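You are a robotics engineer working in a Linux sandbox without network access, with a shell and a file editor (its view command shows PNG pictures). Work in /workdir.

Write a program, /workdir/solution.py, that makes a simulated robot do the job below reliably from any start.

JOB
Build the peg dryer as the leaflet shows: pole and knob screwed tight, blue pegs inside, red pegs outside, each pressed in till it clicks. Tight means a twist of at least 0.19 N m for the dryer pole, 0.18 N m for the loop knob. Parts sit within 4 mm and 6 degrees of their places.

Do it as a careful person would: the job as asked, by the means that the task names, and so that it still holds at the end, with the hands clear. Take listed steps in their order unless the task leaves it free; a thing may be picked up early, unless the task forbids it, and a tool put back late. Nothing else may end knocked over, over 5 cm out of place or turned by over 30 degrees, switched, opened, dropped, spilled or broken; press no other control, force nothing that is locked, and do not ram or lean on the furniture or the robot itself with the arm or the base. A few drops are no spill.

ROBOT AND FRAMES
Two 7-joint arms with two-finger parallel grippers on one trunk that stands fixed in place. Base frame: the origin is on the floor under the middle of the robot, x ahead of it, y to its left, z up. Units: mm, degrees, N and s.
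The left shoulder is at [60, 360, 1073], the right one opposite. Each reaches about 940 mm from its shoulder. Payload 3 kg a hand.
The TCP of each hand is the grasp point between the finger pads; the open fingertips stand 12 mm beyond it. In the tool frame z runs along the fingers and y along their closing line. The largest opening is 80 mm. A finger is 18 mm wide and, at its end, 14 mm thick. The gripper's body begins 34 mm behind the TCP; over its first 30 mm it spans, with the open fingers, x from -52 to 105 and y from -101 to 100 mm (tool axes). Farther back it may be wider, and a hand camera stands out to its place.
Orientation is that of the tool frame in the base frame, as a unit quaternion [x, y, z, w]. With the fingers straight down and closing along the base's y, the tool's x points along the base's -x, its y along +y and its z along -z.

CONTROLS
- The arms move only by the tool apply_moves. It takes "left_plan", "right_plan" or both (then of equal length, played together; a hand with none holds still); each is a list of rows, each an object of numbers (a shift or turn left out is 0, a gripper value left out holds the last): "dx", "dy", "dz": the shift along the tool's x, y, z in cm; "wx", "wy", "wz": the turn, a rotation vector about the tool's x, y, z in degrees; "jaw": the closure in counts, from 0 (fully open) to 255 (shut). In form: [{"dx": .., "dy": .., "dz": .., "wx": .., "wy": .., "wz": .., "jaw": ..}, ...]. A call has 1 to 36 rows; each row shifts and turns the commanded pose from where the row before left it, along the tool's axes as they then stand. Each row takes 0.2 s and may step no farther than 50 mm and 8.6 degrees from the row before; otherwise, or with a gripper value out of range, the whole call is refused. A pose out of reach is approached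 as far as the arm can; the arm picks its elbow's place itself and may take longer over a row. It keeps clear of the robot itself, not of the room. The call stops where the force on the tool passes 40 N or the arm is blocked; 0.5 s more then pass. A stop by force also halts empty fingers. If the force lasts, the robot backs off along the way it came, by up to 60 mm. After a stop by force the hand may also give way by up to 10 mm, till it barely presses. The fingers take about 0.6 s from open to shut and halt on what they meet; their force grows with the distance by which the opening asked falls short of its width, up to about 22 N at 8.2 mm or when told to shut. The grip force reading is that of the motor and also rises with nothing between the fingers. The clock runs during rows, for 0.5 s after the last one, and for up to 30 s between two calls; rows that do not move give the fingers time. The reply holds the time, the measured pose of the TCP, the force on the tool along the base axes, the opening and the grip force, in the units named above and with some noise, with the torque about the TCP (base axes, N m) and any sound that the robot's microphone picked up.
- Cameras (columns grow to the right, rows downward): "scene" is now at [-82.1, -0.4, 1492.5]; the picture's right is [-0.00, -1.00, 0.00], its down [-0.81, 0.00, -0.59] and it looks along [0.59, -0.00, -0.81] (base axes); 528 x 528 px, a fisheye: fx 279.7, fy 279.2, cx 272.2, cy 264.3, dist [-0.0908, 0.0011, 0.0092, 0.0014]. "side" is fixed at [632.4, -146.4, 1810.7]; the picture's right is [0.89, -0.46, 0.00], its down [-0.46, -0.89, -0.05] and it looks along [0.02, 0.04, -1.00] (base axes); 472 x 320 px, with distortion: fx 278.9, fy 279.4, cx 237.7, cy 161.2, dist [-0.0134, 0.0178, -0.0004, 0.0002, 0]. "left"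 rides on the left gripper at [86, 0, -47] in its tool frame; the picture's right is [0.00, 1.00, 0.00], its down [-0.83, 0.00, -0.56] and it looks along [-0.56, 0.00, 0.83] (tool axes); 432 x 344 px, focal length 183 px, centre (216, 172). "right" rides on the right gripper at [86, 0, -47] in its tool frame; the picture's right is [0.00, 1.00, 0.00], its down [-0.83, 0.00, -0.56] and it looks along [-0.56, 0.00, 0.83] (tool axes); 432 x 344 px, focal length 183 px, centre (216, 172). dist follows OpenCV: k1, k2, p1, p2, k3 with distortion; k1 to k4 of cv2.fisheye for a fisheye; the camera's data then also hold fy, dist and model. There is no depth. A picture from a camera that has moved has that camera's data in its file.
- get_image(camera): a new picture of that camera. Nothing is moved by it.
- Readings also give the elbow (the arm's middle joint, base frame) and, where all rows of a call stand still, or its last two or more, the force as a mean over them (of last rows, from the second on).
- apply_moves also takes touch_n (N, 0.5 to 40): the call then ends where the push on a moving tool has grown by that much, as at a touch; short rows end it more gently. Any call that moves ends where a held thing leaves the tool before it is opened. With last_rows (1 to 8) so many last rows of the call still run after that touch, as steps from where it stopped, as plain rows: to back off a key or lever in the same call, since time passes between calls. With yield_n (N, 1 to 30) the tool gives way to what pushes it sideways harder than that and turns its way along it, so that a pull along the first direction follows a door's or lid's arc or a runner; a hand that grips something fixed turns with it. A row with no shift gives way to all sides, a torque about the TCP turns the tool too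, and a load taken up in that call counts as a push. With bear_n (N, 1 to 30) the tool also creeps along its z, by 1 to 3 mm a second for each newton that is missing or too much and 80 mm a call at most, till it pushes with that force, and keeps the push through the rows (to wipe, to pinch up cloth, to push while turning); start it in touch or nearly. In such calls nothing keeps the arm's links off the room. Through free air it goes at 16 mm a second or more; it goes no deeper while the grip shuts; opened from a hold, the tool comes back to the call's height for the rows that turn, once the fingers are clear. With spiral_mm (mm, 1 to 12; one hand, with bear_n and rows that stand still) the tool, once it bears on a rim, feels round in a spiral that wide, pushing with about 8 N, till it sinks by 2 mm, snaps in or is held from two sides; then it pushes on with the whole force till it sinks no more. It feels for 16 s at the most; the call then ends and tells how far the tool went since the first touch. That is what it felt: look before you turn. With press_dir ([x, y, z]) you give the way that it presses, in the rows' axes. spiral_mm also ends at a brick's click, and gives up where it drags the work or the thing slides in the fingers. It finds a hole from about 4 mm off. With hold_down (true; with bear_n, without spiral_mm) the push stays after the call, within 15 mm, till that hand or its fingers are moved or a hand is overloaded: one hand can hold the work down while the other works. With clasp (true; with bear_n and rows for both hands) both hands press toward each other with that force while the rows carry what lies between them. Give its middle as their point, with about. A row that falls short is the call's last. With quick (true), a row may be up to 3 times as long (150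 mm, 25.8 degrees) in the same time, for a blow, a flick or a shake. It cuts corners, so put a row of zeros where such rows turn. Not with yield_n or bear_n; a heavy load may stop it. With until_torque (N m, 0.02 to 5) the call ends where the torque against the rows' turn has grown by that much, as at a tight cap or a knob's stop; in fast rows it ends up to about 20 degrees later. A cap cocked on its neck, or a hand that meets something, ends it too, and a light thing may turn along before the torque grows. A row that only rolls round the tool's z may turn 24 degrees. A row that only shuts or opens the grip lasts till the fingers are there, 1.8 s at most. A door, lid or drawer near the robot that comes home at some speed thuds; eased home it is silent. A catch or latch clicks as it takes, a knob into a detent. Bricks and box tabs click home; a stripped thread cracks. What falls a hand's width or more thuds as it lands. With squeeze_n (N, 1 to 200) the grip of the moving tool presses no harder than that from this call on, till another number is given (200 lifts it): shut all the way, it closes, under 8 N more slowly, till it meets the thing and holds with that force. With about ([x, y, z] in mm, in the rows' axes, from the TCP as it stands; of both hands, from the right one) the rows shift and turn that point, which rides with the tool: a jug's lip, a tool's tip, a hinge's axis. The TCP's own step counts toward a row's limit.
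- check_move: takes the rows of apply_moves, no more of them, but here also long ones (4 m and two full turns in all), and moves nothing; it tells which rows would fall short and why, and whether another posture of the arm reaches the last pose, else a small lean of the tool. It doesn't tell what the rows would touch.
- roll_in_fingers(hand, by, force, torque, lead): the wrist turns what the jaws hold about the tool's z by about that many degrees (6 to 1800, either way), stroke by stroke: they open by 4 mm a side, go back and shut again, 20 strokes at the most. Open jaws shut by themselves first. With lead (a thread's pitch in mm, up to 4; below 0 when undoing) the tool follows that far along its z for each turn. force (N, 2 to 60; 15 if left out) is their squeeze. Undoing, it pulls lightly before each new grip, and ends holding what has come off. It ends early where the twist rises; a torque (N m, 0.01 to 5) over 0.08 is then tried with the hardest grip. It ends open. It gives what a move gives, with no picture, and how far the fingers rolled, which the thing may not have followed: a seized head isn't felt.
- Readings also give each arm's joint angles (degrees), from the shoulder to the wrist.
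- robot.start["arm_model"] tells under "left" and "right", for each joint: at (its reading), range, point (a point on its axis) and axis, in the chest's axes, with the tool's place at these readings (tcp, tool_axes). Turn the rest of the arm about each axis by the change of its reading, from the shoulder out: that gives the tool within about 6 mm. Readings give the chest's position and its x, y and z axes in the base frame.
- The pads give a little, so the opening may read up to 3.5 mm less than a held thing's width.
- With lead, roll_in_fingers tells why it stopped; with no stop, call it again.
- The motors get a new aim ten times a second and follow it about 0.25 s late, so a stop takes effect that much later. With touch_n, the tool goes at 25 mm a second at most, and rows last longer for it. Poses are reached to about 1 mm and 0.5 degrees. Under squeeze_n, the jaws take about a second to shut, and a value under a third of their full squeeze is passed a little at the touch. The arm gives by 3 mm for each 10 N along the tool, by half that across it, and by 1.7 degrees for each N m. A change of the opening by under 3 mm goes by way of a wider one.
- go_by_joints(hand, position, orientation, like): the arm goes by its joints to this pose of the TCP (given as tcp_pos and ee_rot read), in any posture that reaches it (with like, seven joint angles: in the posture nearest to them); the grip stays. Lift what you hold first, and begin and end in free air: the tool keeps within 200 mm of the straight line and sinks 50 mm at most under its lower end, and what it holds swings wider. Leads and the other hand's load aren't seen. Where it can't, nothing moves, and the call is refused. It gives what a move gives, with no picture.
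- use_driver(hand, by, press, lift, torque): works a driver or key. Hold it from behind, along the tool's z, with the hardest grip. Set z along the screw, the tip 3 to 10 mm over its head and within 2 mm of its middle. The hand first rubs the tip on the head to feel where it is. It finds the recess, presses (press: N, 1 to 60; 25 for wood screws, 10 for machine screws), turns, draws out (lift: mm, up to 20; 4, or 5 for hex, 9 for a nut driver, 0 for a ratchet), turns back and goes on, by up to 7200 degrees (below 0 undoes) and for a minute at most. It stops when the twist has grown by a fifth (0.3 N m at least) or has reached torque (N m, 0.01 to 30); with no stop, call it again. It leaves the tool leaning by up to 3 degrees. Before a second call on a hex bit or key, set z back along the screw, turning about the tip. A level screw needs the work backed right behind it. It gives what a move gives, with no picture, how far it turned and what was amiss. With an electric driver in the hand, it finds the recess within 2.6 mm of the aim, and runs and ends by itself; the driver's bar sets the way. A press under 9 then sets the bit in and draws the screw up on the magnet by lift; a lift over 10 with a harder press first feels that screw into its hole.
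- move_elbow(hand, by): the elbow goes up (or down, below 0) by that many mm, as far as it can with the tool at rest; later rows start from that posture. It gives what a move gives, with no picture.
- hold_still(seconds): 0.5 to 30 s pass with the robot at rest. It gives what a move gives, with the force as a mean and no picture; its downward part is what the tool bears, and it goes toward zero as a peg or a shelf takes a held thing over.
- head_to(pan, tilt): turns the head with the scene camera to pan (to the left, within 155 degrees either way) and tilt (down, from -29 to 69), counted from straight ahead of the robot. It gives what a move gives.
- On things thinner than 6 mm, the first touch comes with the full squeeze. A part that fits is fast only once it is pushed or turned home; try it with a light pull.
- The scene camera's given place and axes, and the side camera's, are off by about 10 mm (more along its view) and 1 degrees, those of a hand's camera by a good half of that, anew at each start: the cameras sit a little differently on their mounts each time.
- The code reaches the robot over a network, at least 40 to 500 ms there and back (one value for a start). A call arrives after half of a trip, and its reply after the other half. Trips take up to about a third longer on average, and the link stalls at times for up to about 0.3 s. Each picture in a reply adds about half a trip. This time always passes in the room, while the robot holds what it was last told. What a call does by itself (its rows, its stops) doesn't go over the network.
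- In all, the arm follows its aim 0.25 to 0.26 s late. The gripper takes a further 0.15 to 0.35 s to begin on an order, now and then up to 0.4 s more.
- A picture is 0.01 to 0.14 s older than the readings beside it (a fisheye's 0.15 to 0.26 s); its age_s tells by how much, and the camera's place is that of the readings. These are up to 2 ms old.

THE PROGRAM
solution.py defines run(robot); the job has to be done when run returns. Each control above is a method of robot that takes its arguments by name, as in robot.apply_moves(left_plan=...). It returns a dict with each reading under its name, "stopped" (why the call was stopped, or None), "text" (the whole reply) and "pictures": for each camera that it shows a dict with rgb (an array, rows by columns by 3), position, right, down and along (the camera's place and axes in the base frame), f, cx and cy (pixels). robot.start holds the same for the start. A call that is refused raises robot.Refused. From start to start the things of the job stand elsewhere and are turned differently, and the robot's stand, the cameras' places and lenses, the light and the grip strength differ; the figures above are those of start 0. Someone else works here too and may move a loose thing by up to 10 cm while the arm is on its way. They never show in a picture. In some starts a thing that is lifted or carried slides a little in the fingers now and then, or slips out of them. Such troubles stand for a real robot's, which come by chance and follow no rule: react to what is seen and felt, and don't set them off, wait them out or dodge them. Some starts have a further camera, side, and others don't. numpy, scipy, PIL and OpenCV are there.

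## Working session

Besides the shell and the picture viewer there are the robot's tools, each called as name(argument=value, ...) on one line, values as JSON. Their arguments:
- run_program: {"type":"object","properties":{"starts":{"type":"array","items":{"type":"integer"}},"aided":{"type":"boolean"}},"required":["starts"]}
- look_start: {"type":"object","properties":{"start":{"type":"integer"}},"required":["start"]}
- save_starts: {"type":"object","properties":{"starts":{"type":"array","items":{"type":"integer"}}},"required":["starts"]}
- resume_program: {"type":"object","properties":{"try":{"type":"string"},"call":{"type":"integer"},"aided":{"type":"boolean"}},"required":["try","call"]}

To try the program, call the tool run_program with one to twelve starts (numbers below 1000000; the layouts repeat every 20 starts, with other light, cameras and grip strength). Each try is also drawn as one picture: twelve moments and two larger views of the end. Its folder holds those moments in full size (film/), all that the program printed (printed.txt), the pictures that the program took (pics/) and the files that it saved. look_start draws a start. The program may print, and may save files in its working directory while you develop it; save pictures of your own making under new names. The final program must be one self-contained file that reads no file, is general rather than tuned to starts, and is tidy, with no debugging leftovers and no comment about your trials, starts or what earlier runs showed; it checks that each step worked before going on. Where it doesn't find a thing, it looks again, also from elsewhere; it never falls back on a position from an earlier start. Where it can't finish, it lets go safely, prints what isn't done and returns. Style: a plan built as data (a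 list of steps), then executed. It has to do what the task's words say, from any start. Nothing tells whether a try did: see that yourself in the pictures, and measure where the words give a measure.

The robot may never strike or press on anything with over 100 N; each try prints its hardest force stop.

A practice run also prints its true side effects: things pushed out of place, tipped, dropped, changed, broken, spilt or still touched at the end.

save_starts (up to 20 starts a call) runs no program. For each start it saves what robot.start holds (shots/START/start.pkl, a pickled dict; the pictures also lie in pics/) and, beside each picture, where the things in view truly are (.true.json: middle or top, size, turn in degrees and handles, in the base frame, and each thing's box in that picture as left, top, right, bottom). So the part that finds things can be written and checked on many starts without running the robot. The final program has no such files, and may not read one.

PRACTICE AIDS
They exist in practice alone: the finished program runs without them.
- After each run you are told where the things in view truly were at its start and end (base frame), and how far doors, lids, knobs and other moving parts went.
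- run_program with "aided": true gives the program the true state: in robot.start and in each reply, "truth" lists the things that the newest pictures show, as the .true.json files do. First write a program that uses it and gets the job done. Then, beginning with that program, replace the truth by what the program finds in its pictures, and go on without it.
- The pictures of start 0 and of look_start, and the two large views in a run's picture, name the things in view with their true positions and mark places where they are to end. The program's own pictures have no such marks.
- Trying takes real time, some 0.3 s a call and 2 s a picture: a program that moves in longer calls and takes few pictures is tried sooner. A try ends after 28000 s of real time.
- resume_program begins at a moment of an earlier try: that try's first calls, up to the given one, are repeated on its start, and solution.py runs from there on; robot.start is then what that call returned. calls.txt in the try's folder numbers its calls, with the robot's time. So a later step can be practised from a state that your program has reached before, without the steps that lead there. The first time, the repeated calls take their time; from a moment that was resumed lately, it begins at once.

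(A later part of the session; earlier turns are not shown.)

```bash
cd /workdir; cat src/b_vision.py
```

```text
# ----------------------------------------------------------------------------------------
# Vision

CAMERA = shift(85.8, 0, -47.45) @ turn(y=-34.2) @ turn(z=90)
TILE = 60
SCATTER = np.vstack([np.zeros(6), np.random.default_rng(0).normal(size=(1000, 6))]) * [1, 1, 1, 1.5, 1.5, 1.5]
Sighting = namedtuple("Sighting", "view body points pixels normals sides weights")


class View:
    """A picture of a hand camera, with the hand's pose and load at that moment."""

    def __init__(self, hand, picture, nominal):
        self.hand, self.nominal, self.tool = hand, nominal, nominal @ inv(CAMERA)
        self.load = hand.load and hand.load.copy(self.tool @ hand.hold)
        self.riders = [palm_at(self.tool), fingers_at(self.tool, hand.width)] + ([self.load] if self.load else [])
        self.focal, self.centre = picture["f"], np.array([picture["cx"], picture["cy"]]) - 0.5
        self.rgb = cv2.GaussianBlur(np.asarray(picture["rgb"], np.float32), (0, 0), 0.6)
        self.size = np.array(self.rgb.shape[1::-1])
        red, green, blue = cv2.split(self.rgb)
        total, least, most = red + green + blue + 24, self.rgb.min(2) + 8, self.rgb.max(2) + 8
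        self.colours = {"teal": np.maximum(green - red, 0) / total / 0.12,
                        "red": np.maximum(red - 2 * green + np.minimum(blue, red / 2), 0) / total / 0.16,
                        "blue": np.maximum(blue - green, 0) / total / 0.10,
                        "white": (np.log(least) + least / most) / 0.35}

    @property
    def pose(self):
        return self.nominal @ self.hand.mount

    def project(self, points):
        local = moved(inv(self.pose), points)
        return local[..., :2] / np.maximum(local[..., 2:], 1.0) * self.focal + self.centre

    def rays(self, pixels):
        return np.c_[(pixels - self.centre) / self.focal, np.ones(len(pixels))] @ self.pose[:3, :3].T

    def inside(self, pixels, margin=3):
        return ((pixels > margin) & (pixels < self.size - 1 - margin)).all(-1)

    def sample(self, image, pixels):
        pixels = pixels.astype(np.float32)
        return cv2.remap(image, pixels[..., 0], pixels[..., 1], cv2.INTER_LINEAR, borderMode=cv2.BORDER_REPLICATE)

    def edges(self, body, others):
        """The body's visible edge points; for each, a step of one pixel across the edge, and
        whether that step leads out of the body's outline (1), into it (-1) or neither (0)."""
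        eye = place_of(self.pose)
        local_eye = moved(inv(body.pose), eye[None])[0]
        rows = np.vstack([solid.edges(local_eye) for solid in body.shape.solids])
        points, along = moved(body.pose, rows[:, :3]), rows[:, 3:] @ body.pose[:3, :3].T
        keep = self.inside(self.project(points)) & ~body.hides(eye, points)
        points, along = points[keep], along[keep]
        across = np.cross(along, points - eye)
        across /= norm(across, axis=1)[:, None] + 1e-9
        across *= ((points - eye) @ self.pose[:3, 2])[:, None] / self.focal
        keep = np.ones(len(points), bool)
        for other in [*others, *self.riders]:
            if other is not body:
                for side in (-2, 2) if other.kind == "gripper" else (0,):
                    keep &= ~other.hides(eye, points + side * across)
        points, across = points[keep], across[keep]
        sides = body.hides(eye, points - 1.5 * across, True).astype(int) - body.hides(eye, points + 1.5 * across, True)
        return points, across, sides

    def scores(self, body, others, moves, width, by_colour=True):
        """How well the picture shows the body after each of the moves (up to 1), judged by the contrast
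        width mm to both sides of its edges: in its own colour along the outline, or in any colour."""
        points, across, sides = self.edges(body, others)
        if by_colour:
            points, across = points[sides != 0], (across * sides[:, None])[sides != 0]
        if len(points) < 10:
            return np.zeros(len(moves))
        across = across * np.maximum(1.3, width / norm(across, axis=1))[:, None]
        every = len(points) // (60 if by_colour else 120) + 1
        inner, outer = (self.project(moved(moves, (points + s * across)[::every])) for s in (-1, 1))
        if by_colour:
            image = self.colours[body.shape.colour]
            contrast = np.clip(self.sample(image, inner) - self.sample(image, outer), -1, 1)
        else:
            a, b = self.sample(self.rgb, inner), self.sample(self.rgb, outer)
            contrast = np.tanh(norm(a - b, axis=2) / (0.1 * (a + b).mean(2) + 12))
        return (contrast * self.inside(inner)).mean(1)

    def shows(self, body, others):
        """The share of the body that is in the picture and not behind the hand or another part."""
        points, eye = body.points[::4], place_of(self.pose)
        seen = self.inside(self.project(points))
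        for other in [other for other in others if other.shape.colour] + self.riders:
            if other is not body:
                seen &= ~other.hides(eye, points)
        return seen.mean()

    def sight(self, body, others, reach):
        """Finds the body's edges in the picture, up to reach pixels from where they should be."""
        points, across, sides = self.edges(body, others)
        if not len(points):
            return None
        pixels = self.project(points)
        along = self.project(points + np.cross(across, self.rays(pixels))) - pixels
        normals = np.c_[-along[:, 1], along[:, 0]] / (norm(along, axis=1)[:, None] + 1e-9)
        normals *= np.sign((normals * (self.project(points + across) - pixels)).sum(1))[:, None]
        offsets = steps(reach + 1, 0.25)
        profile = self.sample(self.rgb, pixels[:, None] + offsets[:, None] * normals[:, None])
        slope, offsets = norm(profile[:, 4:] - profile[:, :-4], axis=2), offsets[2:-2]
        left, middle, right = slope[:, :-2], slope[:, 1:-1], slope[:, 2:]
        peaks = middle * (middle >= left) * (middle > right) * np.exp(-0.5 * (offsets[1:-1] / reach) ** 2)
        best = np.arange(len(points)), peaks.argmax(1)
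        left, middle, right = left[best], middle[best], right[best]
        found = offsets[1:-1][best[1]] + 0.125 * (left - right) / np.minimum(left - 2 * middle + right, -1e-6)
        weights = np.clip((middle - 3) / 12, 0, 1) * (peaks[best] > 0)
        return Sighting(self, body, moved(inv(body.pose), points),
                        pixels + np.where(weights > 0, found, 0)[:, None] * normals, normals, sides, weights)


def misses(sighting):
    """How far each edge point of the model lies from the edge in the picture, in pixels."""
    view, body = sighting.view, sighting.body
    return ((view.project(moved(body.pose, sighting.points)) - sighting.pixels) * sighting.normals).sum(1)


class Freedom:
    """A way in which bodies may move together: the spreads of three shifts and three turns along the
    frame's axes.  Without bodies it stands for the camera on its mount."""

    def __init__(self, bodies, frame, spread):
        self.bodies, self.frame, self.spread = bodies, frame, np.maximum(spread, 1e-3)
        self.used = np.zeros(6)

    def slopes(self, sighting, points, pull):
        if self.bodies and sighting.body not in self.bodies:
            return np.zeros((len(points), 6))
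        frame, sign = (self.frame, 1) if self.bodies else (sighting.view.pose, -1)
        axes = frame[:3, :3]
        return sign * np.hstack([pull @ axes, np.radians(np.cross(points - place_of(frame), pull) @ axes)])

    def take(self, step, hand):
        self.used += step
        motion = shift(*step[:3]) @ turn(*step[3:])
        for body in self.bodies:
            body.pose = about(self.frame, motion) @ body.pose
        if not self.bodies:
            hand.mount = hand.mount @ motion

    def scan(self, views, others, rows, width, by_colour=True, judges=None):
        """Takes the row of shifts and turns after which the pictures show the bodies best, and returns its score."""
        moves = about(self.frame, motions(rows))
        scores = np.mean([view.scores(body, others, moves, width, by_colour)
                          for view in views for body in judges or self.bodies], 0)
        best = np.argmax(scores - 0.01 * norm((self.used + rows) / self.spread, axis=1))
        self.take(rows[best], views[0].hand)
        return scores[best]


def adjust(sightings, freedoms, scale):
    """Robust least squares that lays the models' edges on the sighted ones.  Each outline may
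    also look a little swollen or shrunk."""
    count = 6 * len(freedoms)
    stiffness = np.r_[np.concatenate([f.spread for f in freedoms]), np.full(len(sightings), 0.2)] ** -2.0
    for _ in range(3):
        matrix = np.diag(stiffness)
        gradient = stiffness * np.r_[np.concatenate([f.used for f in freedoms]), np.zeros(len(sightings))]
        for index, seen in enumerate(sightings):
            camera, points = seen.view.pose, moved(seen.body.pose, seen.points)
            local = moved(inv(camera), points)
            pull = np.c_[seen.normals, -(seen.normals * local[:, :2]).sum(1) / local[:, 2]]
            pull = (pull * seen.view.focal / local[:, 2:]) @ camera[:3, :3].T
            slopes = np.zeros((len(points), len(stiffness)))
            slopes[:, :count] = np.hstack([f.slopes(seen, points, pull) for f in freedoms])
            slopes[:, count + index] = seen.sides
            error = misses(seen)
            weighted = slopes.T * seen.weights / (1 + (error / scale) ** 2) / 0.7 ** 2
            matrix += weighted @ slopes
            gradient += weighted @ error
        step = -np.linalg.solve(matrix, gradient)
        for index, freedom in enumerate(freedoms):
            freedom.take(step[6 * index:6 * index + 6], sightings[0].view.hand)


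def fit(views, bodies, freedoms, others, reaches=(3, 2, 1.5, 1.25)):
    """Refines the bodies' poses.  Returns, for each body, the share of its outline that the pictures bear out."""
    sightings = []
    for reach in reaches:
        sightings = [view.sight(body, others, reach) for view in views for body in bodies]
        sightings = [seen for seen in sightings if seen]
        if sightings:
            adjust(sightings, freedoms, reach / 3)
    support = {}
    for body in bodies:
        borne = [((np.abs(misses(s)) < 0.8) & (s.weights > 0.1))[s.sides != 0] for s in sightings if s.body is body]
        support[body] = sum(b.sum() for b in borne) / max(12, sum(len(b) for b in borne))
    return support


def sight_frame(view, point):
    """A frame at the point whose z runs along the line of sight."""
    ray = moved(inv(view.pose), point[None])[0]
    axis = np.cross([0, 0, 1], ray / norm(ray))
    frame = view.pose @ turn(*np.degrees(axis * np.arcsin(norm(axis)) / (norm(axis) + 1e-9)))
    frame[:3, 3] = point
    return frame


def fit_mount(views, bodies, others):
    """Finds how the camera sits on its hand, from pictures of bodies that stand on one table.
    Returns by how much that table is higher than was thought."""
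    sightings, rows = [], grid(steps(20, 2), steps(20, 2), steps(16, 8))
    for view, body in itertools.product(views, bodies):
        if view.shows(body, others) > 0.6 * max(v.shows(body, others) for v in views):
            home = body.pose
            Freedom([body], sight_frame(view, body.middle), [10] * 6).scan([view], others, rows, 2)
            if fit([view], [body], [Freedom([body], body.pose, [3, 3, 3, 0, 0, 3])], others)[body] > 0.55:
                sightings.append(view.sight(body, others, 1.5))
            body.pose = home
    if len({seen.view for seen in sightings}) < 4:
        raise Trouble("too few good pictures to adjust the camera")
    table = Freedom(bodies, np.eye(4), [0, 0, 20, 0, 0, 0])
    freedoms = [Freedom([], None, [8, 8, 8, 1, 1, 1]), table]
    freedoms += [Freedom([b], b.pose, [20, 20, 0.2, 0, 0, 10 * (b.shape.period > 0)]) for b in bodies]
    for scale in (10, 3, 1):
        adjust(sightings, freedoms, scale)
    if np.median(list(fit(views, bodies, freedoms, others, (2, 1.5, 1.25)).values())) < 0.55:
        raise Trouble("the pictures don't agree on how the camera sits")
    return table.used[2]


def best_views(views, body, others):
    """The views that show most of the body, and how much of it the best one shows."""
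    shares = np.array([view.shows(body, others) for view in views])
    return [view for view, share in zip(views, shares) if share >= 0.7 * shares.max()], shares.max()


def search(views, kind, rests, spots, others):
    """Bodies of a kind that the pictures show near the spots, with their scores, best first.
    A rest is a pose in which such a body may lie at the origin, and the turn after which that repeats."""
    shape, guesses = SHAPES[kind], []
    patch = grid(steps(40, 5), steps(40, 5))[:, :3]
    for view, (rest, period), spot in itertools.product(views, rests, spots):
        pixels = view.project(patch + spot + [0, 0, moved(rest, shape.middle[None])[0, 2]])
        tint = view.sample(view.colours[shape.colour], pixels[None])[0][view.inside(pixels)]
        if len(tint) > 30 and np.ptp(tint) > 0.9:
            rows = grid(steps(TILE / 2, 5), steps(TILE / 2, 5), wz=steps(18 * (period > 0), 9))
            for yaw in np.arange(0, max(period, 1), 45):
                body = Body(kind, shift(*spot) @ turn(z=yaw) @ rest)
                score = Freedom([body], shift(*spot), [100] * 6).scan([view], others, rows, 4)
                if score > 0.35 and not overlaps(body, others):
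                    guesses.append((score, body, period))
    found = []
    for _, body, period in sorted(guesses, key=lambda guess: -guess[0])[:60]:
        (showing, share), frame = best_views(views, body, others), shift(*body.middle)
        rows = grid(steps(6, 1.5), steps(6, 1.5), wz=steps(6 * (period > 0), 2))
        Freedom([body], frame, [10] * 6).scan(showing, others, rows, 2)
        rows = grid(steps(3, 1), steps(3, 1))
        score = np.mean([Freedom([body.copy()], frame, [10] * 6).scan([view], others, rows, 1.5) for view in showing])
        found.append((score * min(1, share / 0.6), body))
    return sorted(found, key=lambda item: -item[0])


def polish(views, guess, others, level):
    """Measures a body that was roughly found: as lying level, or else at any height and tilt.
    Returns how well the pictures bear it out (up to 1), and the body."""
    body = guess.copy()
    if not level:
        rivals = [guess.copy() for _ in views]
        scores = [Freedom([rival], sight_frame(view, guess.middle), [200] * 6).scan(views, others, grid(z=steps(50, 2)), 3)
                  for view, rival in zip(views, rivals)]
        body = rivals[int(np.argmax(scores))]
        for size in (6, 6, 3, 3, 1.5):
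            Freedom([body], shift(*body.middle), [20] * 6).scan(views, others, SCATTER * size, max(1.5, size / 2))
    views, share = best_views(views, body, others)
    freedom = Freedom([body], shift(*body.middle), [3, 3, 0.3, 0.3, 0.3, 3] if level else [3] * 6)
    support = fit(views, [body], [freedom], others)[body]
    scores = [freedom.scan(views, others, grid(), 1, by_colour) for by_colour in (True, False)]
    return np.mean([support, *scores]) * min(1, share / 0.5), body


def overlaps(body, others):
    """Whether the body would stand where one of the other parts does."""
    return any(min(a.distance(moved(b.pose, b.shape.core)).min() for a, b in ((body, other), (other, body))) < -1
               for other in body.near(others) if other.shape.colour)
```

```bash
cd /workdir; cat src/c_hand.py src/d_parts.py
```

```text
# ----------------------------------------------------------------------------------------
# Arms

ROW_KEYS = ("dx", "dy", "dz", "wx", "wy", "wz")
STRETCH = 713
WRIST_TURN = 156


class Hand:
    """One arm with its gripper and camera.  aim is the commanded pose and pose the measured one.
    load is the part in the fingers, grasp the way it was taken, and hold its pose in the tool frame."""

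    def __init__(self, robot, side):
        self.robot, self.side, self.sign = robot, side, 1 if side == "left" else -1
        self.shoulder = np.array(robot.start["chest position"]) + [60, 360 * self.sign, 0]
        self.load = self.grasp = self.hold = self.gripped = None
        self.read(robot.start)
        self.aim, self.mount = self.pose, np.eye(4)
        self.offset = place_of(self.pose @ CAMERA) - robot.start["pictures"][side]["position"]

    def read(self, reply):
        self.pose = shift(*reply[self.side + "_tcp_pos"])
        self.pose[:3, :3] = Rotation.from_quat(reply[self.side + "_ee_rot"]).as_matrix()
        self.force, self.elbow = (np.array(reply[self.side + key]) for key in ("_ft_force", "_elbow"))
        self.width, self.text = reply[self.side + "_width"], reply["text"]
        if self.load:
            self.load.pose = self.pose @ self.hold

    def look(self):
        picture = self.robot.get_image(camera=self.side)["pictures"][self.side]
        self.offset += 0.15 * np.clip(place_of(self.pose @ CAMERA) - picture["position"] - self.offset, -0.5, 0.5)
        nominal = shift(*(picture["position"] + self.offset))
        axes = np.array([picture[key] for key in ("right", "down", "along")]).T
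        nominal[:3, :3] = Rotation.from_matrix(axes).as_matrix()
        return View(self, picture, nominal)

    def holds(self, width):
        """Whether the shut fingers are as far apart as a thing of that width would keep them."""
        return max(1.5, width - 4.5) < self.width < width + 3

    def heard_click(self):
        return "snap" in self.text or "click" in self.text

    def bearing(self, point):
        return np.degrees(np.arctan2(point[1] - self.shoulder[1], point[0] - self.shoulder[0]))

    def split(self, pose):
        """The tool's lean as a rotation vector, its yaw, and that yaw as counted from the wrist's middle."""
        upright = pose @ turn(y=180)
        middle = self.bearing(place_of(pose) - 207 * pose[:3, 2]) - 45 * self.sign
        twist = wrap(yaw_of(upright) - middle)
        return rotvec(upright @ turn(z=-middle - twist)), middle + twist, twist

    def yaw(self, pose):
        return self.split(pose)[1]

    def twist(self, pose):
        return self.split(pose)[2]

    def wrist(self, pose):
        axis = pose[:3, 2]
        flange = place_of(pose) - 207 * axis
        back = self.shoulder - flange
        back -= axis * (back @ axis)
        return flange + 88 * back / norm(back)

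    def slack(self, pose):
        """What the arm has to spare at the pose: mm of stretch, or degrees of a wrist joint."""
        forearm = self.wrist(pose) - self.shoulder
        return min(STRETCH - norm(forearm), norm(forearm) - 300, WRIST_TURN - abs(self.twist(pose)),
                   angle_between(forearm, pose[:3, 2]) - 35)

    def between(self, start, end, pace=np.inf, count=None):
        """Poses on the straight way to the end, at most pace mm and a row's turn apart."""
        (lean, yaw, _), (last_lean, last_yaw, _) = self.split(start), self.split(end)
        way = place_of(end) - place_of(start)
        count = count or int(max(norm(way) / pace, np.hypot(last_yaw - yaw, norm(last_lean - lean)) / 7.8)) + 1
        return [shift(*(place_of(start) + part * way)) @ turn(*(lean + part * (last_lean - lean)))
                @ down(yaw + part * (last_yaw - yaw)) for part in np.arange(1, count + 1) / count]

    def raise_elbow(self):
        """Brings the elbow back over the line from shoulder to wrist, if it has wandered aside."""
        aside = np.cross([0, 0, 1], self.wrist(self.pose) - self.shoulder)
        if abs((self.elbow - self.shoulder) @ aside) > 70 * norm(aside):
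            with contextlib.suppress(self.robot.Refused):
                self.read(self.robot.move_elbow(hand=self.side, by=150))

    def path(self):
        return Path(self)

    def play(self, rows, poses, **options):
        """Sends the rows, which lead through the poses.  Returns whether a touch or a torque ended them early."""
        reply = self.robot.apply_moves(**{self.side + "_plan": rows}, **options)
        self.read(reply)
        stopped, miss = reply["stopped"] or "", inv(poses[-1]) @ self.pose
        if "row's line" in stopped:
            number = re.search(r"in row (\d+)", self.text)
            self.aim = self.reached(poses[:int(number.group(1)) + 1] if number else poses)
        elif stopped or "out of reach" in self.text:
            self.aim = self.pose
        else:
            share = 0.25 * (norm(self.force) < 2.5)
            self.aim = poses[-1] @ shift(*(share * place_of(miss))) @ turn(*(share * rotvec(miss)))
        if "left the tool" in stopped:
            self.load = None
            raise Trouble("the part slipped out of the fingers")
        if stopped and "asked" not in stopped:
            raise Trouble(stopped)
        if "out of reach" in self.text and norm(place_of(miss)) > 4 and not stopped:
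            raise Trouble("a pose was out of reach")
        return bool(stopped)

    def reached(self, poses):
        """The pose on the line of the last move through the poses that is nearest to the tool."""
        end = place_of(poses[-1])
        ways = [end - place_of(pose) for pose in reversed(poses)]
        way = next((way / norm(way) for way in ways if norm(way) > 0.01), np.zeros(3))
        return shift(*(way * ((place_of(self.pose) - end) @ way))) @ poses[-1]


class Path:
    """The rows of one hand's motion, put together move by move."""

    def __init__(self, hand):
        self.hand, self.poses, self.rows = hand, [hand.aim], []

    def add(self, pose):
        step = inv(self.poses[-1]) @ pose
        self.rows.append(dict(zip(ROW_KEYS, np.round(np.r_[place_of(step) / 10, rotvec(step)], 5).tolist())))
        self.poses.append(pose)
        return self

    def to(self, *goals, pace=40, width=None):
        """Straight moves through the goals, pace mm a row; the fingers go to the width meanwhile."""
        first = len(self.rows)
        for goal in goals:
            for pose in self.hand.between(self.poses[-1], goal, pace):
                self.add(pose)
        if width is not None:
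            self.rows[first]["jaw"] = int(round(255 * (1 - width / 80)))
        return self

    def up(self, height, pace):
        return self.to(shift(z=height) @ self.poses[-1], pace=pace)

    def back(self, length, pace):
        return self.to(self.poses[-1] @ shift(z=-length), pace=pace)

    def jaw(self, width):
        return self.to(self.poses[-1], width=width)

    def rest(self, count):
        return self.to(*self.poses[-1:] * count)

    def roll(self, angle, pitch=0.0):
        """Turns about the tool's axis, clockwise from above, and follows a thread of that pitch."""
        count = int(abs(angle) / 20) + 1
        for _ in range(count):
            self.add(self.poses[-1] @ turn(z=angle / count) @ shift(z=pitch * angle / 360 / count))
        return self

    def swing(self, axis, angle, step, pitch=0.0):
        """Turns clockwise about an upright line through the point axis, step degrees a row."""
        count = int(abs(angle) / step) + 1
        motion = about(shift(*axis), turn(z=-angle / count) @ shift(z=-pitch * angle / 360 / count))
        for _ in range(count):
            self.add(motion @ self.poses[-1])
        return self

    def run(self, **options):
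        """Returns whether a touch or a torque, as asked for in the options, ended the motion early."""
        return any(self.hand.play(self.rows[first:first + 36], self.poses[first:first + 37], **options)
                   for first in range(0, len(self.rows), 36))


def cheapest(options, extra, tolerance=0):
    """The least total cost, within the tolerance, and the thing that has it.  Options are pairs of a cost
    and a thing; extra tells what a thing costs besides, and is asked only while that can matter."""
    least, best = np.inf, None
    for cost, thing in sorted(options, key=lambda option: option[0]):
        if cost + tolerance >= least:
            break
        cost += extra(thing)
        if cost < least:
            least, best = cost, thing
    return least, best


class Clutter:
    """What a hand has to keep off: the bodies and the table.  Gaps are told up to 30 mm."""

    def __init__(self, hand, bodies, table):
        self.hand, self.bodies, self.table, self.costs = hand, bodies, table, {}
        points = np.vstack([np.zeros((1, 3))] + [body.points for body in bodies])
        self.points = points[np.unique(np.round(points / 4), axis=0, return_index=True)[1]]

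    def side_gap(self, body, lowest):
        """The gap between the body and those edges that are higher than lowest."""
        near = self.points[self.points[:, 2] > lowest]
        near = near[norm(near - body.middle, axis=1) < body.shape.radius + 30]
        return body.distance(near).min(initial=30)

    def face_gap(self, body):
        """The gap between the body's edges and the faces round it."""
        points = body.points
        return min([30, points[:, 2].min() - self.table] + [b.distance(points).min() for b in body.near(self.bodies, 16)])

    def arm_gap(self, pose):
        """The gap round palm, wrist and forearm.  The wrist's housing bulges towards the robot's middle."""
        hand, palm = self.hand, palm_at(pose)
        wrist, lowest = hand.wrist(pose), palm.points[:, 2].min()
        along = hand.shoulder - wrist
        axes = np.array([axis / norm(axis) for axis in (along, hand.sign * np.cross(along, pose[:3, 2]))])
        floor = wrist[2] + min(0, 75 * axes[1, 2]) - 58
        high = self.points[self.points[:, 2] > floor - 30] - wrist
        housing = norm(high - np.clip(high @ axes.T, [-30, 0], [250, 75]) @ axes, axis=1).min(initial=88) - 58
        return min(housing, self.side_gap(palm, lowest - 30), min(floor, lowest) - self.table)

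    def gap(self, pose, width):
        """The gap round the whole hand and its load."""
        hand = self.hand
        riders = [fingers_at(pose, width)] + ([hand.load.copy(pose @ hand.hold)] if hand.load else [])
        return min([self.arm_gap(pose)] + [min(self.face_gap(body), self.side_gap(body, body.points[:, 2].min() - 30))
                                           for body in riders])

    def cost(self, poses, width, margin=1.5):
        """How awkward the poses are to work at; infinite if one is out of reach or too close to something."""
        worst = 0
        for pose in poses:
            key = (np.round(pose, 2) + 0.0).tobytes(), width, margin
            if key not in self.costs:
                self.costs[key] = self.pose_cost(pose, width, margin)
            worst = max(worst, self.costs[key])
            if worst == np.inf:
                break
        return worst

    def pose_cost(self, pose, width, margin):
        slack = self.hand.slack(pose)
        if slack < margin:
            return np.inf
        fingers = fingers_at(pose, width)
        wide, side = self.arm_gap(pose), self.side_gap(fingers, fingers.points[:, 2].min() + 3)
        if wide < 1.5 + margin or side < margin or self.face_gap(fingers) < margin - 3:
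            return np.inf
        return 0.5 * max(0, 20 - slack) + 2 * max(0, 15 - wide) + 2 * max(0, 6 - side)

    def ways(self, start, goal):
        """Simple ways to the goal, shortest first: back along the fingers, up, across with a swerve
        towards the shoulder, and in again."""
        def exits(pose):
            backs = [[pose], [pose, pose @ shift(z=-80)]] if lean_of(pose) > 20 else [[pose]]
            return [way + [shift(z=rise) @ way[-1]] * (rise > 0) for way in backs for rise in (10, *range(0, 300, 30))
                    if way[-1][2, 3] + rise < max(self.table + 380, pose[2, 3] + 1)]

        def length(way):
            return sum(norm(place_of(b) - place_of(a)) for a, b in zip(way, way[1:]))

        home = (self.hand.shoulder - place_of(goal)) * [1, 1, 0]
        ways = []
        for out, into in itertools.product(exits(start), exits(goal)):
            halfway = self.hand.between(out[-1], into[-1], count=2)[0]
            ways += [out + [shift(*(pull * home / norm(home))) @ halfway] * (pull > 0) + into[::-1] for pull in (0, 90, 180)]
        return sorted(ways, key=length)

    def route(self, goal, width):
        """The shortest way to the goal that stays within reach and clear of everything, as a list of poses.
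        Where an end is close to something, the gap has to widen with the distance from that end."""
        hand, legs = self.hand, {}
        ends = [(place_of(pose), self.gap(pose, width)) for pose in (hand.aim, goal)]
        least_slack = min(0, hand.slack(hand.aim)) - 2

        def is_free(pose, margin):
            needed = min([margin] + [min(gap, gap / 2) - 1 + norm(place_of(pose) - end) / 4 for end, gap in ends])
            return hand.slack(pose) > least_slack and self.gap(pose, width) > needed

        def is_clear(a, b, margin):
            key = a.tobytes(), b.tobytes(), margin
            if key not in legs:
                poses = hand.between(a, b, margin)
                legs[key] = all(is_free(pose, margin) for first in (3, 1, 2, 0) for pose in poses[first::4])
            return legs[key]

        for margin, way in itertools.product((15, 6), self.ways(hand.aim, goal)):
            pairs = list(zip(way, way[1:]))
            if all(is_clear(a, b, margin) for a, b in [pairs[0], pairs[-1]] + pairs[1:-1]):
                return way[1:]
        raise Trouble("there is no clear way")


# ----------------------------------------------------------------------------------------
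# The parts: how they lie, how they are gripped and where they go

MOST_LEAN = 62

# How the fingers take a resting part: its width there, the point of the part over which they close, the height
# of their tips above the part's lowest point, the hand's yaws and sideways lean, and what that grip costs.
Pinch = namedtuple("Pinch", "width point tips yaws roll cost", defaults=[(0,), 0, 0])

# A way in which a part rests on a level surface: how often it must be laid down anew before it can go to its
# seat, how it is turned, its pinches, the hand's pitch for taking it on, and the slants at which it may be let go.
Rest = namedtuple("Rest", "stage turned pinches onward slants", defaults=[(), 0, (0,)])

# How many there are, how high above the table they wait, the turn after which a grip repeats,
# how far the hand may lean at the seat, and the rests.
Kind = namedtuple("Kind", "count stand period lean rests")

UPRIGHT, AXIS, BOTH_WAYS = np.eye(4), (0, 0, 0), (0, 180)
PEG_KIND = Kind(4, 8, 0, 32, [Rest(0, UPRIGHT, [Pinch(20, AXIS, 57.5)], slants=()),
                              Rest(1, turn(y=85.1), [Pinch(20, (0, 0, 62), 1.5, BOTH_WAYS)], -45),
                              Rest(2, turn(y=180), [Pinch(13.8, AXIS, 14.5)], slants=())])
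KINDS = {
    "foot": Kind(1, 0, 0, 32, [Rest(0, UPRIGHT, [Pinch(28, AXIS, 15.5)])]),
    "dish": Kind(1, 0, 0, 32, [Rest(0, UPRIGHT, [Pinch(3.5, (0, 68.2, 0), 4.5, BOTH_WAYS)])]),
    "pole": Kind(1, 8, 0, 12, [Rest(0, UPRIGHT, [Pinch(12, AXIS, 157)]),
                               Rest(1, turn(y=89.1), [Pinch(12, (0, 0, 166), 2, BOTH_WAYS)], -45)]),
    "hub": Kind(1, 0, 90, 32, [Rest(0, UPRIGHT, [Pinch(56, AXIS, 14.5)], slants=(0, 15, 30)),
                               Rest(1, turn(y=90), [Pinch(56, (0, 0, 16), 24, BOTH_WAYS)], -45, ())]),
    "arm": Kind(4, 3, 360, 12, [
        Rest(0, UPRIGHT, [Pinch(22, (18, 0, 0), 20), Pinch(22, (18, 0, 0), 20, (180,), cost=25),
                          *[Pinch(24.5, (50, 0, 0), 15, BOTH_WAYS, roll, 40) for roll in (-16, 16)]], slants=()),
        Rest(0, turn(y=8.7)),
        Rest(1, turn(y=90), [Pinch(22, (22, 0, 30), 79, (180, 0))], 45),
        *[Rest(2, turn(x=side), [Pinch(12, (25, 0, 23), 2, (180, 0))], -45, ()) for side in (-90, 90)],
        Rest(2, turn(x=180), [Pinch(22, (25, 0, 23), 1.5, (180, 0))], -45, ())]),
    "disc": Kind(1, 0, 0, 32, [Rest(0, UPRIGHT, [Pinch(54, AXIS, 1.5)])]),
    "knob": Kind(1, 0, 0, 12, [Rest(0, UPRIGHT, [Pinch(30, AXIS, 3)], slants=(0, 15, 30)),
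                               Rest(1, turn(y=90), [Pinch(30, (0, 0, 12), 3, BOTH_WAYS)], -45, ()),
                               *[Rest(1, turn(y=90) @ turn(z=angle), slants=()) for angle in (45, 90, 135)]]),
    "blue peg": PEG_KIND,
    "red peg": PEG_KIND,
}

# A way to take a part: what it costs, the tool's pose in the part's frame, and the part's width there.
Grasp = namedtuple("Grasp", "cost pose width")


def opening_for(width):
    return min(80, width + (16 if width > 5 else 22))


def grounded(kind, turned):
    """The pose of a part that is turned that way and lies on the plane z = 0, over the origin."""
    points = moved(turned, SHAPES[kind].points)
    middle = (points.min(0) + points.max(0)) / 2
    return shift(-middle[0], -middle[1], 0 if np.allclose(turned, UPRIGHT) else -points[:, 2].min()) @ turned


@functools.lru_cache(None)
def rest_grasps(kind, index, onward):
    """The grasps for one of a kind's rests in which the hand keeps clear of the part; with onward, just the usual one."""
    rest, found = KINDS[kind].rests[index], []
    part = Body(kind, grounded(kind, rest.turned))
    choices = [(pinch, yaw, pitch) for pinch in rest.pinches for yaw in pinch.yaws for pitch in steps(60 * (not pinch.roll), 15)]
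    for pinch, yaw, pitch in [(*choices[0][:2], rest.onward)] if onward else choices:
        x, y, _ = place_of(part.pose @ shift(*pinch.point))
        height = pinch.tips + 12 * np.cos(np.radians(pitch)) + 9 * abs(np.sin(np.radians(pitch)))
        tool = shift(x, y, height) @ turn(x=pinch.roll) @ down(yaw, pitch)
        if part.clearance([palm_at(tool), fingers_at(tool, pinch.width + 6)]) > 1:
            awkward = abs(pitch - rest.onward) * (0.8 if pitch >= rest.onward else 1.2)
            found.append(Grasp(pinch.cost + awkward, inv(part.pose) @ tool, pinch.width))
    return found


def rest_of(part):
    """Which of its kind's rests the part is nearest to, and the turns about its own axis that match it with that rest."""
    kind, up = KINDS[part.kind], part.pose[2, :3]
    level = turn(z=np.degrees(np.arctan2(up[1], up[0]))) if kind.period == 0 and tilt_of(part.pose) > 1 else UPRIGHT
    matches = [(angle_between(up, (level @ spin)[:3, :3] @ rest.turned[2, :3]), index, level @ spin)
               for index, rest in enumerate(kind.rests) if rest.pinches for spin in spins(kind.period)]
    least, best, _ = min(matches, key=lambda match: match[0])
    return best, [spin for angle, index, spin in matches if index == best and angle < least + 1]


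def grasps(part, onward=False):
    index, turns = rest_of(part)
    return [grasp._replace(pose=spin @ grasp.pose) for spin in turns for grasp in rest_grasps(part.kind, index, onward)]


def attitudes(kind, hold, stage):
    """How a part that is held so can be laid down in a rest of that stage: the slant, and the part's pose over
    the origin when it is let go and when it has settled."""
    found = []
    for rest in KINDS[kind].rests:
        turned = min((rest.turned @ spin for spin in spins(KINDS[kind].period)), key=lambda pose: lean_of(pose @ inv(hold)))
        for slant in rest.slants if rest.stage == stage else ():
            tool = min((turned @ inv(hold) @ turn(y=angle) for angle in (-slant, slant)), key=lean_of)
            if lean_of(tool) < MOST_LEAN:
                found.append((slant, grounded(kind, tool @ hold), grounded(kind, turned)))
    return found


# A part's place on the dryer: the part it goes on, the pose of the opening in that part's frame, how far the new
# part's origin ends below that opening, how far above its end it begins to go in, how far above its end it may
# come to rest, and the pitch of its thread.
Seat = namedtuple("Seat", "name kind onto mouth depth entry play pitch", defaults=[0])

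ARMS = {"arm 1": 0, "arm 2": 180, "arm 3": 90, "arm 4": 270}
SEATS = {seat.name: seat for seat in [
    Seat("foot", "foot", None, None, 0, 0, 3),
    Seat("dish", "dish", "foot", shift(z=14), 0, 22, 3),
    Seat("pole", "pole", "foot", shift(z=22), 0, 14, 9, pitch=1.5),
    Seat("hub", "hub", "pole", shift(z=182), 42, 57, 3),
    *[Seat(name, "arm", "hub", turn(z=angle) @ shift(18, 0, 22), 17, 17, 4) for name, angle in ARMS.items()],
    Seat("disc", "disc", "pole", shift(z=182), 8, 23, 2.5),
    Seat("knob", "knob", "pole", shift(z=183), 0, 14, 10, pitch=1.25),
    *[Seat("%s on %s" % (kind, name), kind, name, shift(along, 0, 29), 54, 54, 5)
      for kind, along in (("blue peg", 55), ("red peg", 101)) for name in ARMS],
]}
```

```bash
cd /workdir; cat src/e_bench.py
```

```text
# ----------------------------------------------------------------------------------------
# What is on the table

TABLE_HEIGHT = 750
RACK_HEIGHT = 62
WORK_SPOT = np.array([660, -30])

# Wide views, in sets, for the left hand and mirrored for the right: x, y, height above the table, yaw.
OVERVIEWS = [[(540, 170, 280, 0), (540, 340, 280, 0)], [(620, 90, 260, 25), (620, 400, 260, -25)],
             [(600, -20, 290, 0), (680, 250, 280, 0)]]

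# Views of one point: the wrist's turn, the hand's pitch, the camera's distance and its shift sideways.
FOR_THE_CAMERA = [(-125, 0, 160, 0), (-45, 25, 180, 50), (-45, -22, 180, -50), (40, 15, 150, 0), (40, 0, 230, 70),
                  (130, 0, 160, 0)]
ALL_ROUND = [(-90, 0, 190, 0), (0, 10, 190, 0), (100, 0, 190, 0)]
CLOSE_UP = [(-110, 0, 160, 0), (-45, 5, 160, 0), (20, 15, 160, 0), (100, 0, 160, 0)]


def viewpoint(target, yaw, pitch, distance):
    """The tool pose from which the camera looks straight at the target."""
    return shift(*target) @ down(yaw, pitch) @ shift(*-place_of(CAMERA @ shift(z=distance)))


class Bench:
    """The hands, what is known of the table, and the looking that keeps it up to date.  The parts are loose,
    in a hand or built; fast names those that are screwed tight or have clicked.  Homes are the places
    where the parts were laid out, and fixtures the holders there."""

    def __init__(self, robot):
        self.hands = {side: Hand(robot, side) for side in ("left", "right")}
        self.hand = None
        self.table, self.tables, self.spot = TABLE_HEIGHT, {}, WORK_SPOT
        self.loose, self.fixtures, self.homes, self.built, self.fast = [], [], [], {}, set()

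    @property
    def bodies(self):
        return self.loose + self.fixtures + list(self.built.values())

    def missing(self, kind):
        return KINDS[kind].count - sum(body.kind == kind for body in self.bodies)

    def vacant_homes(self, kind, without=None):
        return [home for home in self.homes if KINDS[home.kind] is KINDS[kind] and all(
            part is without or norm(part.middle - home.middle) > 20 for part in self.loose)]

    def seat_pose(self, seat):
        """Where the part is to end, upright.  The hub is turned so that the arms will suit the right hand."""
        if not seat.onto:
            return shift(*self.spot, self.table)
        mouth = self.built[seat.onto].pose @ seat.mouth
        yaw = self.hands["right"].bearing(place_of(mouth)) - 56 if seat.kind == "hub" else yaw_of(mouth)
        return shift(*place_of(mouth)) @ turn(z=yaw) @ shift(z=-seat.depth)

    # Getting about

    def clutter(self, hand=None, without=None):
        return Clutter(hand or self.hand, [body for body in self.bodies if body is not without], self.table)

    def travel(self, goal, width=None):
        hand = self.hand
        hand.raise_elbow()
        way = self.clutter().route(goal, max(hand.width, width or 0))
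        hand.path().to(*way, pace=30 if hand.load else 45, width=width).rest(2).run()

    def parking(self, hand):
        return shift(470, 400 * hand.sign, self.table + 300) @ down(0)

    def clear_the_view(self):
        for hand in self.hands.values():
            goal = self.parking(hand)
            hand.path().up(max(0, goal[2, 3] - hand.aim[2, 3]), 40).to(goal, width=80).run()

    def park(self):
        self.travel(self.parking(self.hand))

    def take_over(self, hand):
        """Parks the other hand.  Each arm has its own idea of the table's height."""
        if self.hand is not hand:
            if self.hand:
                self.park()
            self.hand = hand
            self.raise_table(self.tables.get(hand.side, self.table) - self.table, self.bodies + self.homes)

    def raise_table(self, rise, bodies):
        self.table += rise
        for body in bodies:
            body.pose = shift(z=rise) @ body.pose

    def photograph(self, stations):
        """Pictures from the stations.  Each is a list of poses, of which the first free one is taken, if any."""
        hand, clutter, views = self.hand, self.clutter(), []
        for poses in stations:
            for pose in poses:
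                if hand.slack(pose) > 3 and clutter.gap(pose, 80) > 20:
                    self.travel(pose, None if hand.load else 80)
                    views.append(hand.look())
                    break
        return views

    def look_round(self, target, stations):
        hand = self.hand
        return self.photograph(
            [[viewpoint(target, hand.bearing(target) - hand.sign * (45 + twist), pitch, distance + more) @ shift(y=aside)
              for more in range(0, 160, 30)] for twist, pitch, distance, aside in stations])

    def outlooks(self):
        """Yields one set of pictures of the table after another, each from other places."""
        sign = self.hand.sign
        for stations in OVERVIEWS:
            yield self.photograph([[shift(x, y * sign, self.table + height + more) @ down(yaw * sign, 8) for more in (0, 50)]
                                   for x, y, height, yaw in stations])
            if stations is OVERVIEWS[0] and "foot" in self.built:
                yield self.look_round(self.built["foot"].middle, ALL_ROUND)

    # Finding the parts

    def spots(self, level, near=None, reach=150):
        spots = [np.array([x, y, level]) for x in range(540, 961, TILE) for y in range(-600, 601, TILE)]
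        return [spot for spot in spots if norm((spot - self.hand.shoulder)[:2]) < 900
                and (near is None or norm((spot - near)[:2]) < reach)]

    def find(self, views, kind):
        """Adds the parts of a kind that wait upright in their holders or on the table to the known ones."""
        rests, others = [(grounded(kind, UPRIGHT), min(SHAPES[kind].period, 180))], self.bodies
        if "peg" in kind:
            others.append(Body("rack", shift(750, 0, self.table), Shape([box(500, 1300, (0, RACK_HEIGHT))])))
        for score, body in search(views, kind, rests, self.spots(self.table + KINDS[kind].stand), others):
            if self.missing(kind) and score > 0.6 and not overlaps(body, self.loose):
                if kind == "arm":
                    self.tell_ends(views, body)
                self.loose.append(body)

    def tell_ends(self, views, arm):
        """An arm's outline is nearly the same either way round; its holes tell which way it lies."""
        rivals = [arm.copy(), arm.copy(about(shift(*arm.middle), turn(z=180)) @ arm.pose)]
        rows = grid(steps(3, 1), steps(3, 1), wz=steps(2, 1))
        scores = [sum(Freedom([rival.copy()], shift(*arm.middle), [10] * 6).scan([view], self.bodies, rows, 1, False)
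                      for view in views) for rival in rivals]
        arm.pose = rivals[int(np.argmax(scores))].pose

    def survey(self, kinds, marks):
        """Finds this hand's parts, then adjusts its camera on them, looking mainly at the marks."""
        self.loose = [part for part in self.loose if part.kind not in kinds]
        for views in self.outlooks():
            for kind in filter(self.missing, kinds):
                self.find(views, kind)
            if not any(map(self.missing, kinds)):
                break
        parts = [part for part in self.loose if part.kind in kinds]
        if sum(map(self.missing, kinds)) > 2 or all(map(self.missing, marks)):
            raise Trouble("too few of the parts are to be seen")
        self.place_fixtures()
        target = np.mean([part.middle + [0, 0, part.shape.height / 2] for part in parts if part.kind in marks], 0)
        rise = fit_mount(views + self.look_round(target, FOR_THE_CAMERA), parts, self.bodies)
        self.raise_table(rise, [body for body in self.bodies if body not in parts])
        self.tables[self.hand.side] = self.table
        self.place_fixtures()

    def place_fixtures(self):
        """The pegs wait in a rack, the arms on two rails and the pole on a stand."""
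        self.homes, self.fixtures = [part.copy() for part in self.loose], []
        heads, arms, poles = ([part for part in self.loose if word in part.kind] for word in ("peg", "arm", "pole"))
        if heads:
            centre, (length, width), yaw = cv2.minAreaRect(np.float32([part.middle[:2] for part in heads]))
            rack = Shape([box(length + 44, width + 44, (0, RACK_HEIGHT))])
            self.fixtures.append(Body("rack", shift(*centre, self.table) @ turn(z=yaw), rack))
        if arms:
            frame = shift(*place_of(arms[0].pose)[:2], self.table) @ turn(z=yaw_of(arms[0].pose))
            across = moved(inv(frame), np.array([arm.middle for arm in arms]))[:, 1]
            rails = Shape([Block((x - 5, x + 5), (across.min() - 27, across.max() + 27), (0, 19.5)) for x in (20, 85)])
            self.fixtures.append(Body("rails", frame, rails))
        for pole in poles:
            stand = Shape([box(44, 44, (0, 7.5)), Rod(5, (8, 24))])
            self.fixtures.append(Body("stand", shift(*pole.middle[:2], self.table), stand))

    def guesses(self, views, kind, near=None, reach=75):
        """Where the pictures may show a stray part, lying in any way on the table or on top of something,
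        or back in a home or a seat.  Returns scores and bodies, best first."""
        others, period = self.bodies, SHAPES[kind].period
        rests = [(grounded(kind, rest.turned), period if tilt_of(rest.turned) % 180 < 1 else 360) for rest in KINDS[kind].rests]
        spots = self.spots(self.table, near, reach)
        ledges = [body.points for body in others if body.kind in ("rack", "rails", "foot", "hub", "arm")]
        tops = [{round(np.median(points[points[:, 2] > points[:, 2].mean(), 2]) - self.table, -1) for points in ledges
                 if norm((points - spot)[:, :2], axis=1).min() < 45} for spot in spots]
        spots += [spot + [0, 0, top] for spot, levels in zip(spots, tops) for top in levels]
        found = search(views, kind, rests, spots, others)
        seats = [seat for seat in SEATS.values() if seat.kind == kind and seat.onto in self.built and seat.name not in self.built]
        for pose in [home.pose for home in self.vacant_homes(kind)] + [self.seat_pose(seat) for seat in seats]:
            body = Body(kind, pose)
            showing, share = best_views(views, body, others)
            if share > 0.2 and (near is None or norm(body.middle - near) < reach):
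                rows = grid(steps(3, 1.5), steps(3, 1.5), np.arange(0, 13, 1.5), wz=steps(90 * (90 <= period <= 180), 10))
                found.append((Freedom([body], pose, [20, 20, 20, 1, 1, 200]).scan(showing, others, rows, 1.5), body))
        return sorted(found, key=lambda item: -item[0])

    def identify(self, views, kind, near):
        """Measures a stray part in close pictures, and adds it to the known ones if they bear it out."""
        others, results = self.bodies, [(0.55, None)]
        for _, guess in self.guesses(views, kind, near)[:8]:
            for level in (True, False):
                quality, body = polish(views, guess, others, level)
                if all(norm(body.middle - other.middle) > 12 for other in others if other.kind == kind):
                    results.append((quality + 0.04 * level, body))
        body = max(results, key=lambda result: result[0])[1]
        if body:
            self.loose.append(body)

    def inspect(self, kind, point):
        views = self.look_round(point, CLOSE_UP)
        if views:
            self.identify(views, kind, point)

    def take_stock(self, kind):
        """Looks for the parts of a kind that are unaccounted for, if need be with the other hand too."""
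        own = self.hand
        for hand in sorted(self.hands.values(), key=lambda hand: hand is not own):
            self.take_over(hand)
            for views in self.outlooks():
                tried = []
                for score, guess in self.guesses(views, kind) if views else ():
                    if score > 0.45 and len(tried) < 3 and all(norm(guess.middle - point) > 45 for point in tried):
                        tried.append(guess.middle)
                        self.inspect(kind, guess.middle)
                        if not self.missing(kind):
                            return self.take_over(own)
        self.take_over(own)

    def locate(self, part, view, reach):
        """Measures a loose part anew and returns how far it is from where it was thought to be."""
        others, home, results = self.bodies, part.pose, []
        turning = part.shape.period > 0 or tilt_of(home) > 10
        for span, bonus in ((0, 0.05), (reach, 0)):
            part.pose = home
            freedom = Freedom([part], shift(*part.middle), [5, 5, 0.2, 0, 0, 5 * turning])
            freedom.scan([view], others, grid(steps(span, 1.5), steps(span, 1.5), wz=steps(span * turning, 1.5)), 1.5)
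            support = fit([view], [part], [freedom], others)[part]
            score = freedom.scan([view], others, grid(), 1.5)
            results.append((support + score + bonus, part.pose))
        quality, part.pose = max(results, key=lambda result: result[0])
        if quality < 1:
            self.loose.remove(part)
            raise Trouble("the %s is no longer where it was" % part.kind)
        return norm(place_of(part.pose) - place_of(home))

    # Watching the dryer and the part in the fingers

    def track_dryer(self, views, rise=0.05):
        """Measures all that is built so far.  Hub and arms have play until the knob is tight."""
        built, others = self.built, self.bodies
        everything = list(built.values())
        base = built.get("dish", built["foot"])
        whole = Freedom(everything, built["foot"].pose, [1.5, 1.5, rise, 0, 0, 0])
        showing, share = best_views(views, base, others)
        if share > 0.15 and whole.scan(showing, others, grid(steps(9, 1.5), steps(9, 1.5)), 1.5, judges=[base]) < 0.35:
            self.refind_dryer(views, base)
        freedoms, give = [whole], 0.15 if "knob" in self.fast else 1
        freedoms += [Freedom([b], b.pose, [0.5, 0.5, 0.2, 0, 0, 0]) for b in everything if b.kind in ("foot", "dish")]
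        if "hub" in built:
            cross = Freedom([b for b in everything if b.kind not in ("foot", "dish", "pole")], shift(*built["hub"].middle),
                            [0.3, 0.3, 0.1, 2 * give, 2 * give, 6])
            cross.scan(views, others, grid(wz=steps(45, 0.75)), 1.5, judges=[b for b in everything if b.kind in ("hub", "arm")])
            freedoms.append(cross)
        for name, body in built.items():
            if body.kind == "arm":
                pegs = [built[seat.name] for seat in SEATS.values() if seat.onto == name and seat.name in built]
                arm = Freedom([body] + pegs, body.pose @ shift(z=17), [0.3, 0.3, 0.2, 1.5 * give, 3 * give, 1.5])
                arm.scan(views, others, grid(wy=steps(8 * give, 1), wz=steps(3, 1)), 1, False, [body])
                freedoms.append(arm)
            elif body.kind == "disc":
                freedoms.append(Freedom([body], body.pose, [0.3, 0.3, 0.5, 0.5, 0.5, 0]))
        fit(views, [b for b in everything if b.kind != "knob" and "peg" not in b.kind], freedoms, others)
        self.table += whole.used[2]

    def refind_dryer(self, views, base):
        found = search(views, base.kind, [(UPRIGHT, 0)], self.spots(base.pose[2, 3], base.middle), self.loose + self.fixtures)
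        if not found or found[0][0] < 0.4:
            raise Trouble("the dryer is not to be seen")
        self.shift_dryer(found[0][1].middle - base.middle)
        raise Trouble("the dryer has moved")

    def shift_dryer(self, way):
        for body in self.built.values():
            body.pose = shift(*way[:2]) @ body.pose

    def study(self):
        """Measures the dryer from several sides, with the hand that is to work on it."""
        top = max(body.points[:, 2].max() for body in self.built.values())
        views = self.look_round([*self.built["foot"].middle[:2], max(top - 50, self.table + 20)], ALL_ROUND)
        if not views:
            raise Trouble("the dryer can't be looked at")
        for _ in range(2):
            self.track_dryer(views, rise=1 if len(views) > 1 else 0.05)

    def height_in(self, seat, views):
        """How far above its seat the pictures show a built part; infinite if they don't show it."""
        part = self.built[seat.name]
        others = [other for other in self.bodies if other is not part]
        trial = part.copy(shift(z=self.seat_pose(seat)[2, 3] - part.pose[2, 3]) @ part.pose)
        freedom = Freedom([trial], trial.pose, [1, 1, 5, 1, 1, 100])
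        rows = grid(z=np.arange(-2, 14, 0.5), wz=steps(90 * (seat.kind == "knob"), 10))
        score = freedom.scan(best_views(views, trial, others)[0], others, rows, 0.8, False)
        part.pose = part.pose @ turn(z=freedom.used[5])
        return freedom.used[2] if score > 0.45 else np.inf

    def check_load(self, view):
        """Measures the part in the fingers, which may have slid since it was gripped.  Returns whether it shows well."""
        hand, part, others, results = self.hand, view.load, self.bodies, []
        if not hand.holds(hand.grasp.width):
            if hand.width < 1.5:
                hand.load = None
                raise Trouble("the %s is no longer in the fingers" % part.kind)
            return False
        slides = grid(x=steps(10, 1), z=steps(12, 1), wy=steps(15, 1.5))
        for slid, spread, rows in ((False, [0.4, 0.3, 0.4, 0.5, 0.7, 0.5], grid()), (True, [1.5, 0.4, 4, 1, 4, 1], slides)):
            part.pose = view.tool @ hand.gripped
            freedom = Freedom([part], view.tool, spread)
            freedom.scan([view], others, rows, 0.8, False)
            support = fit([view], [part], [freedom], others)[part]
            score = freedom.scan([view], others, grid(), 0.8, False)
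            results.append((support + score - 0.1 * slid, support, slid, inv(view.tool) @ part.pose))
        _, support, slid, hold = max(results, key=lambda result: result[0])
        if support > 0.35:
            hand.hold, hand.gripped = hold, hold if slid else hand.gripped
        part.pose = view.tool @ hand.hold
        return support > 0.35
```

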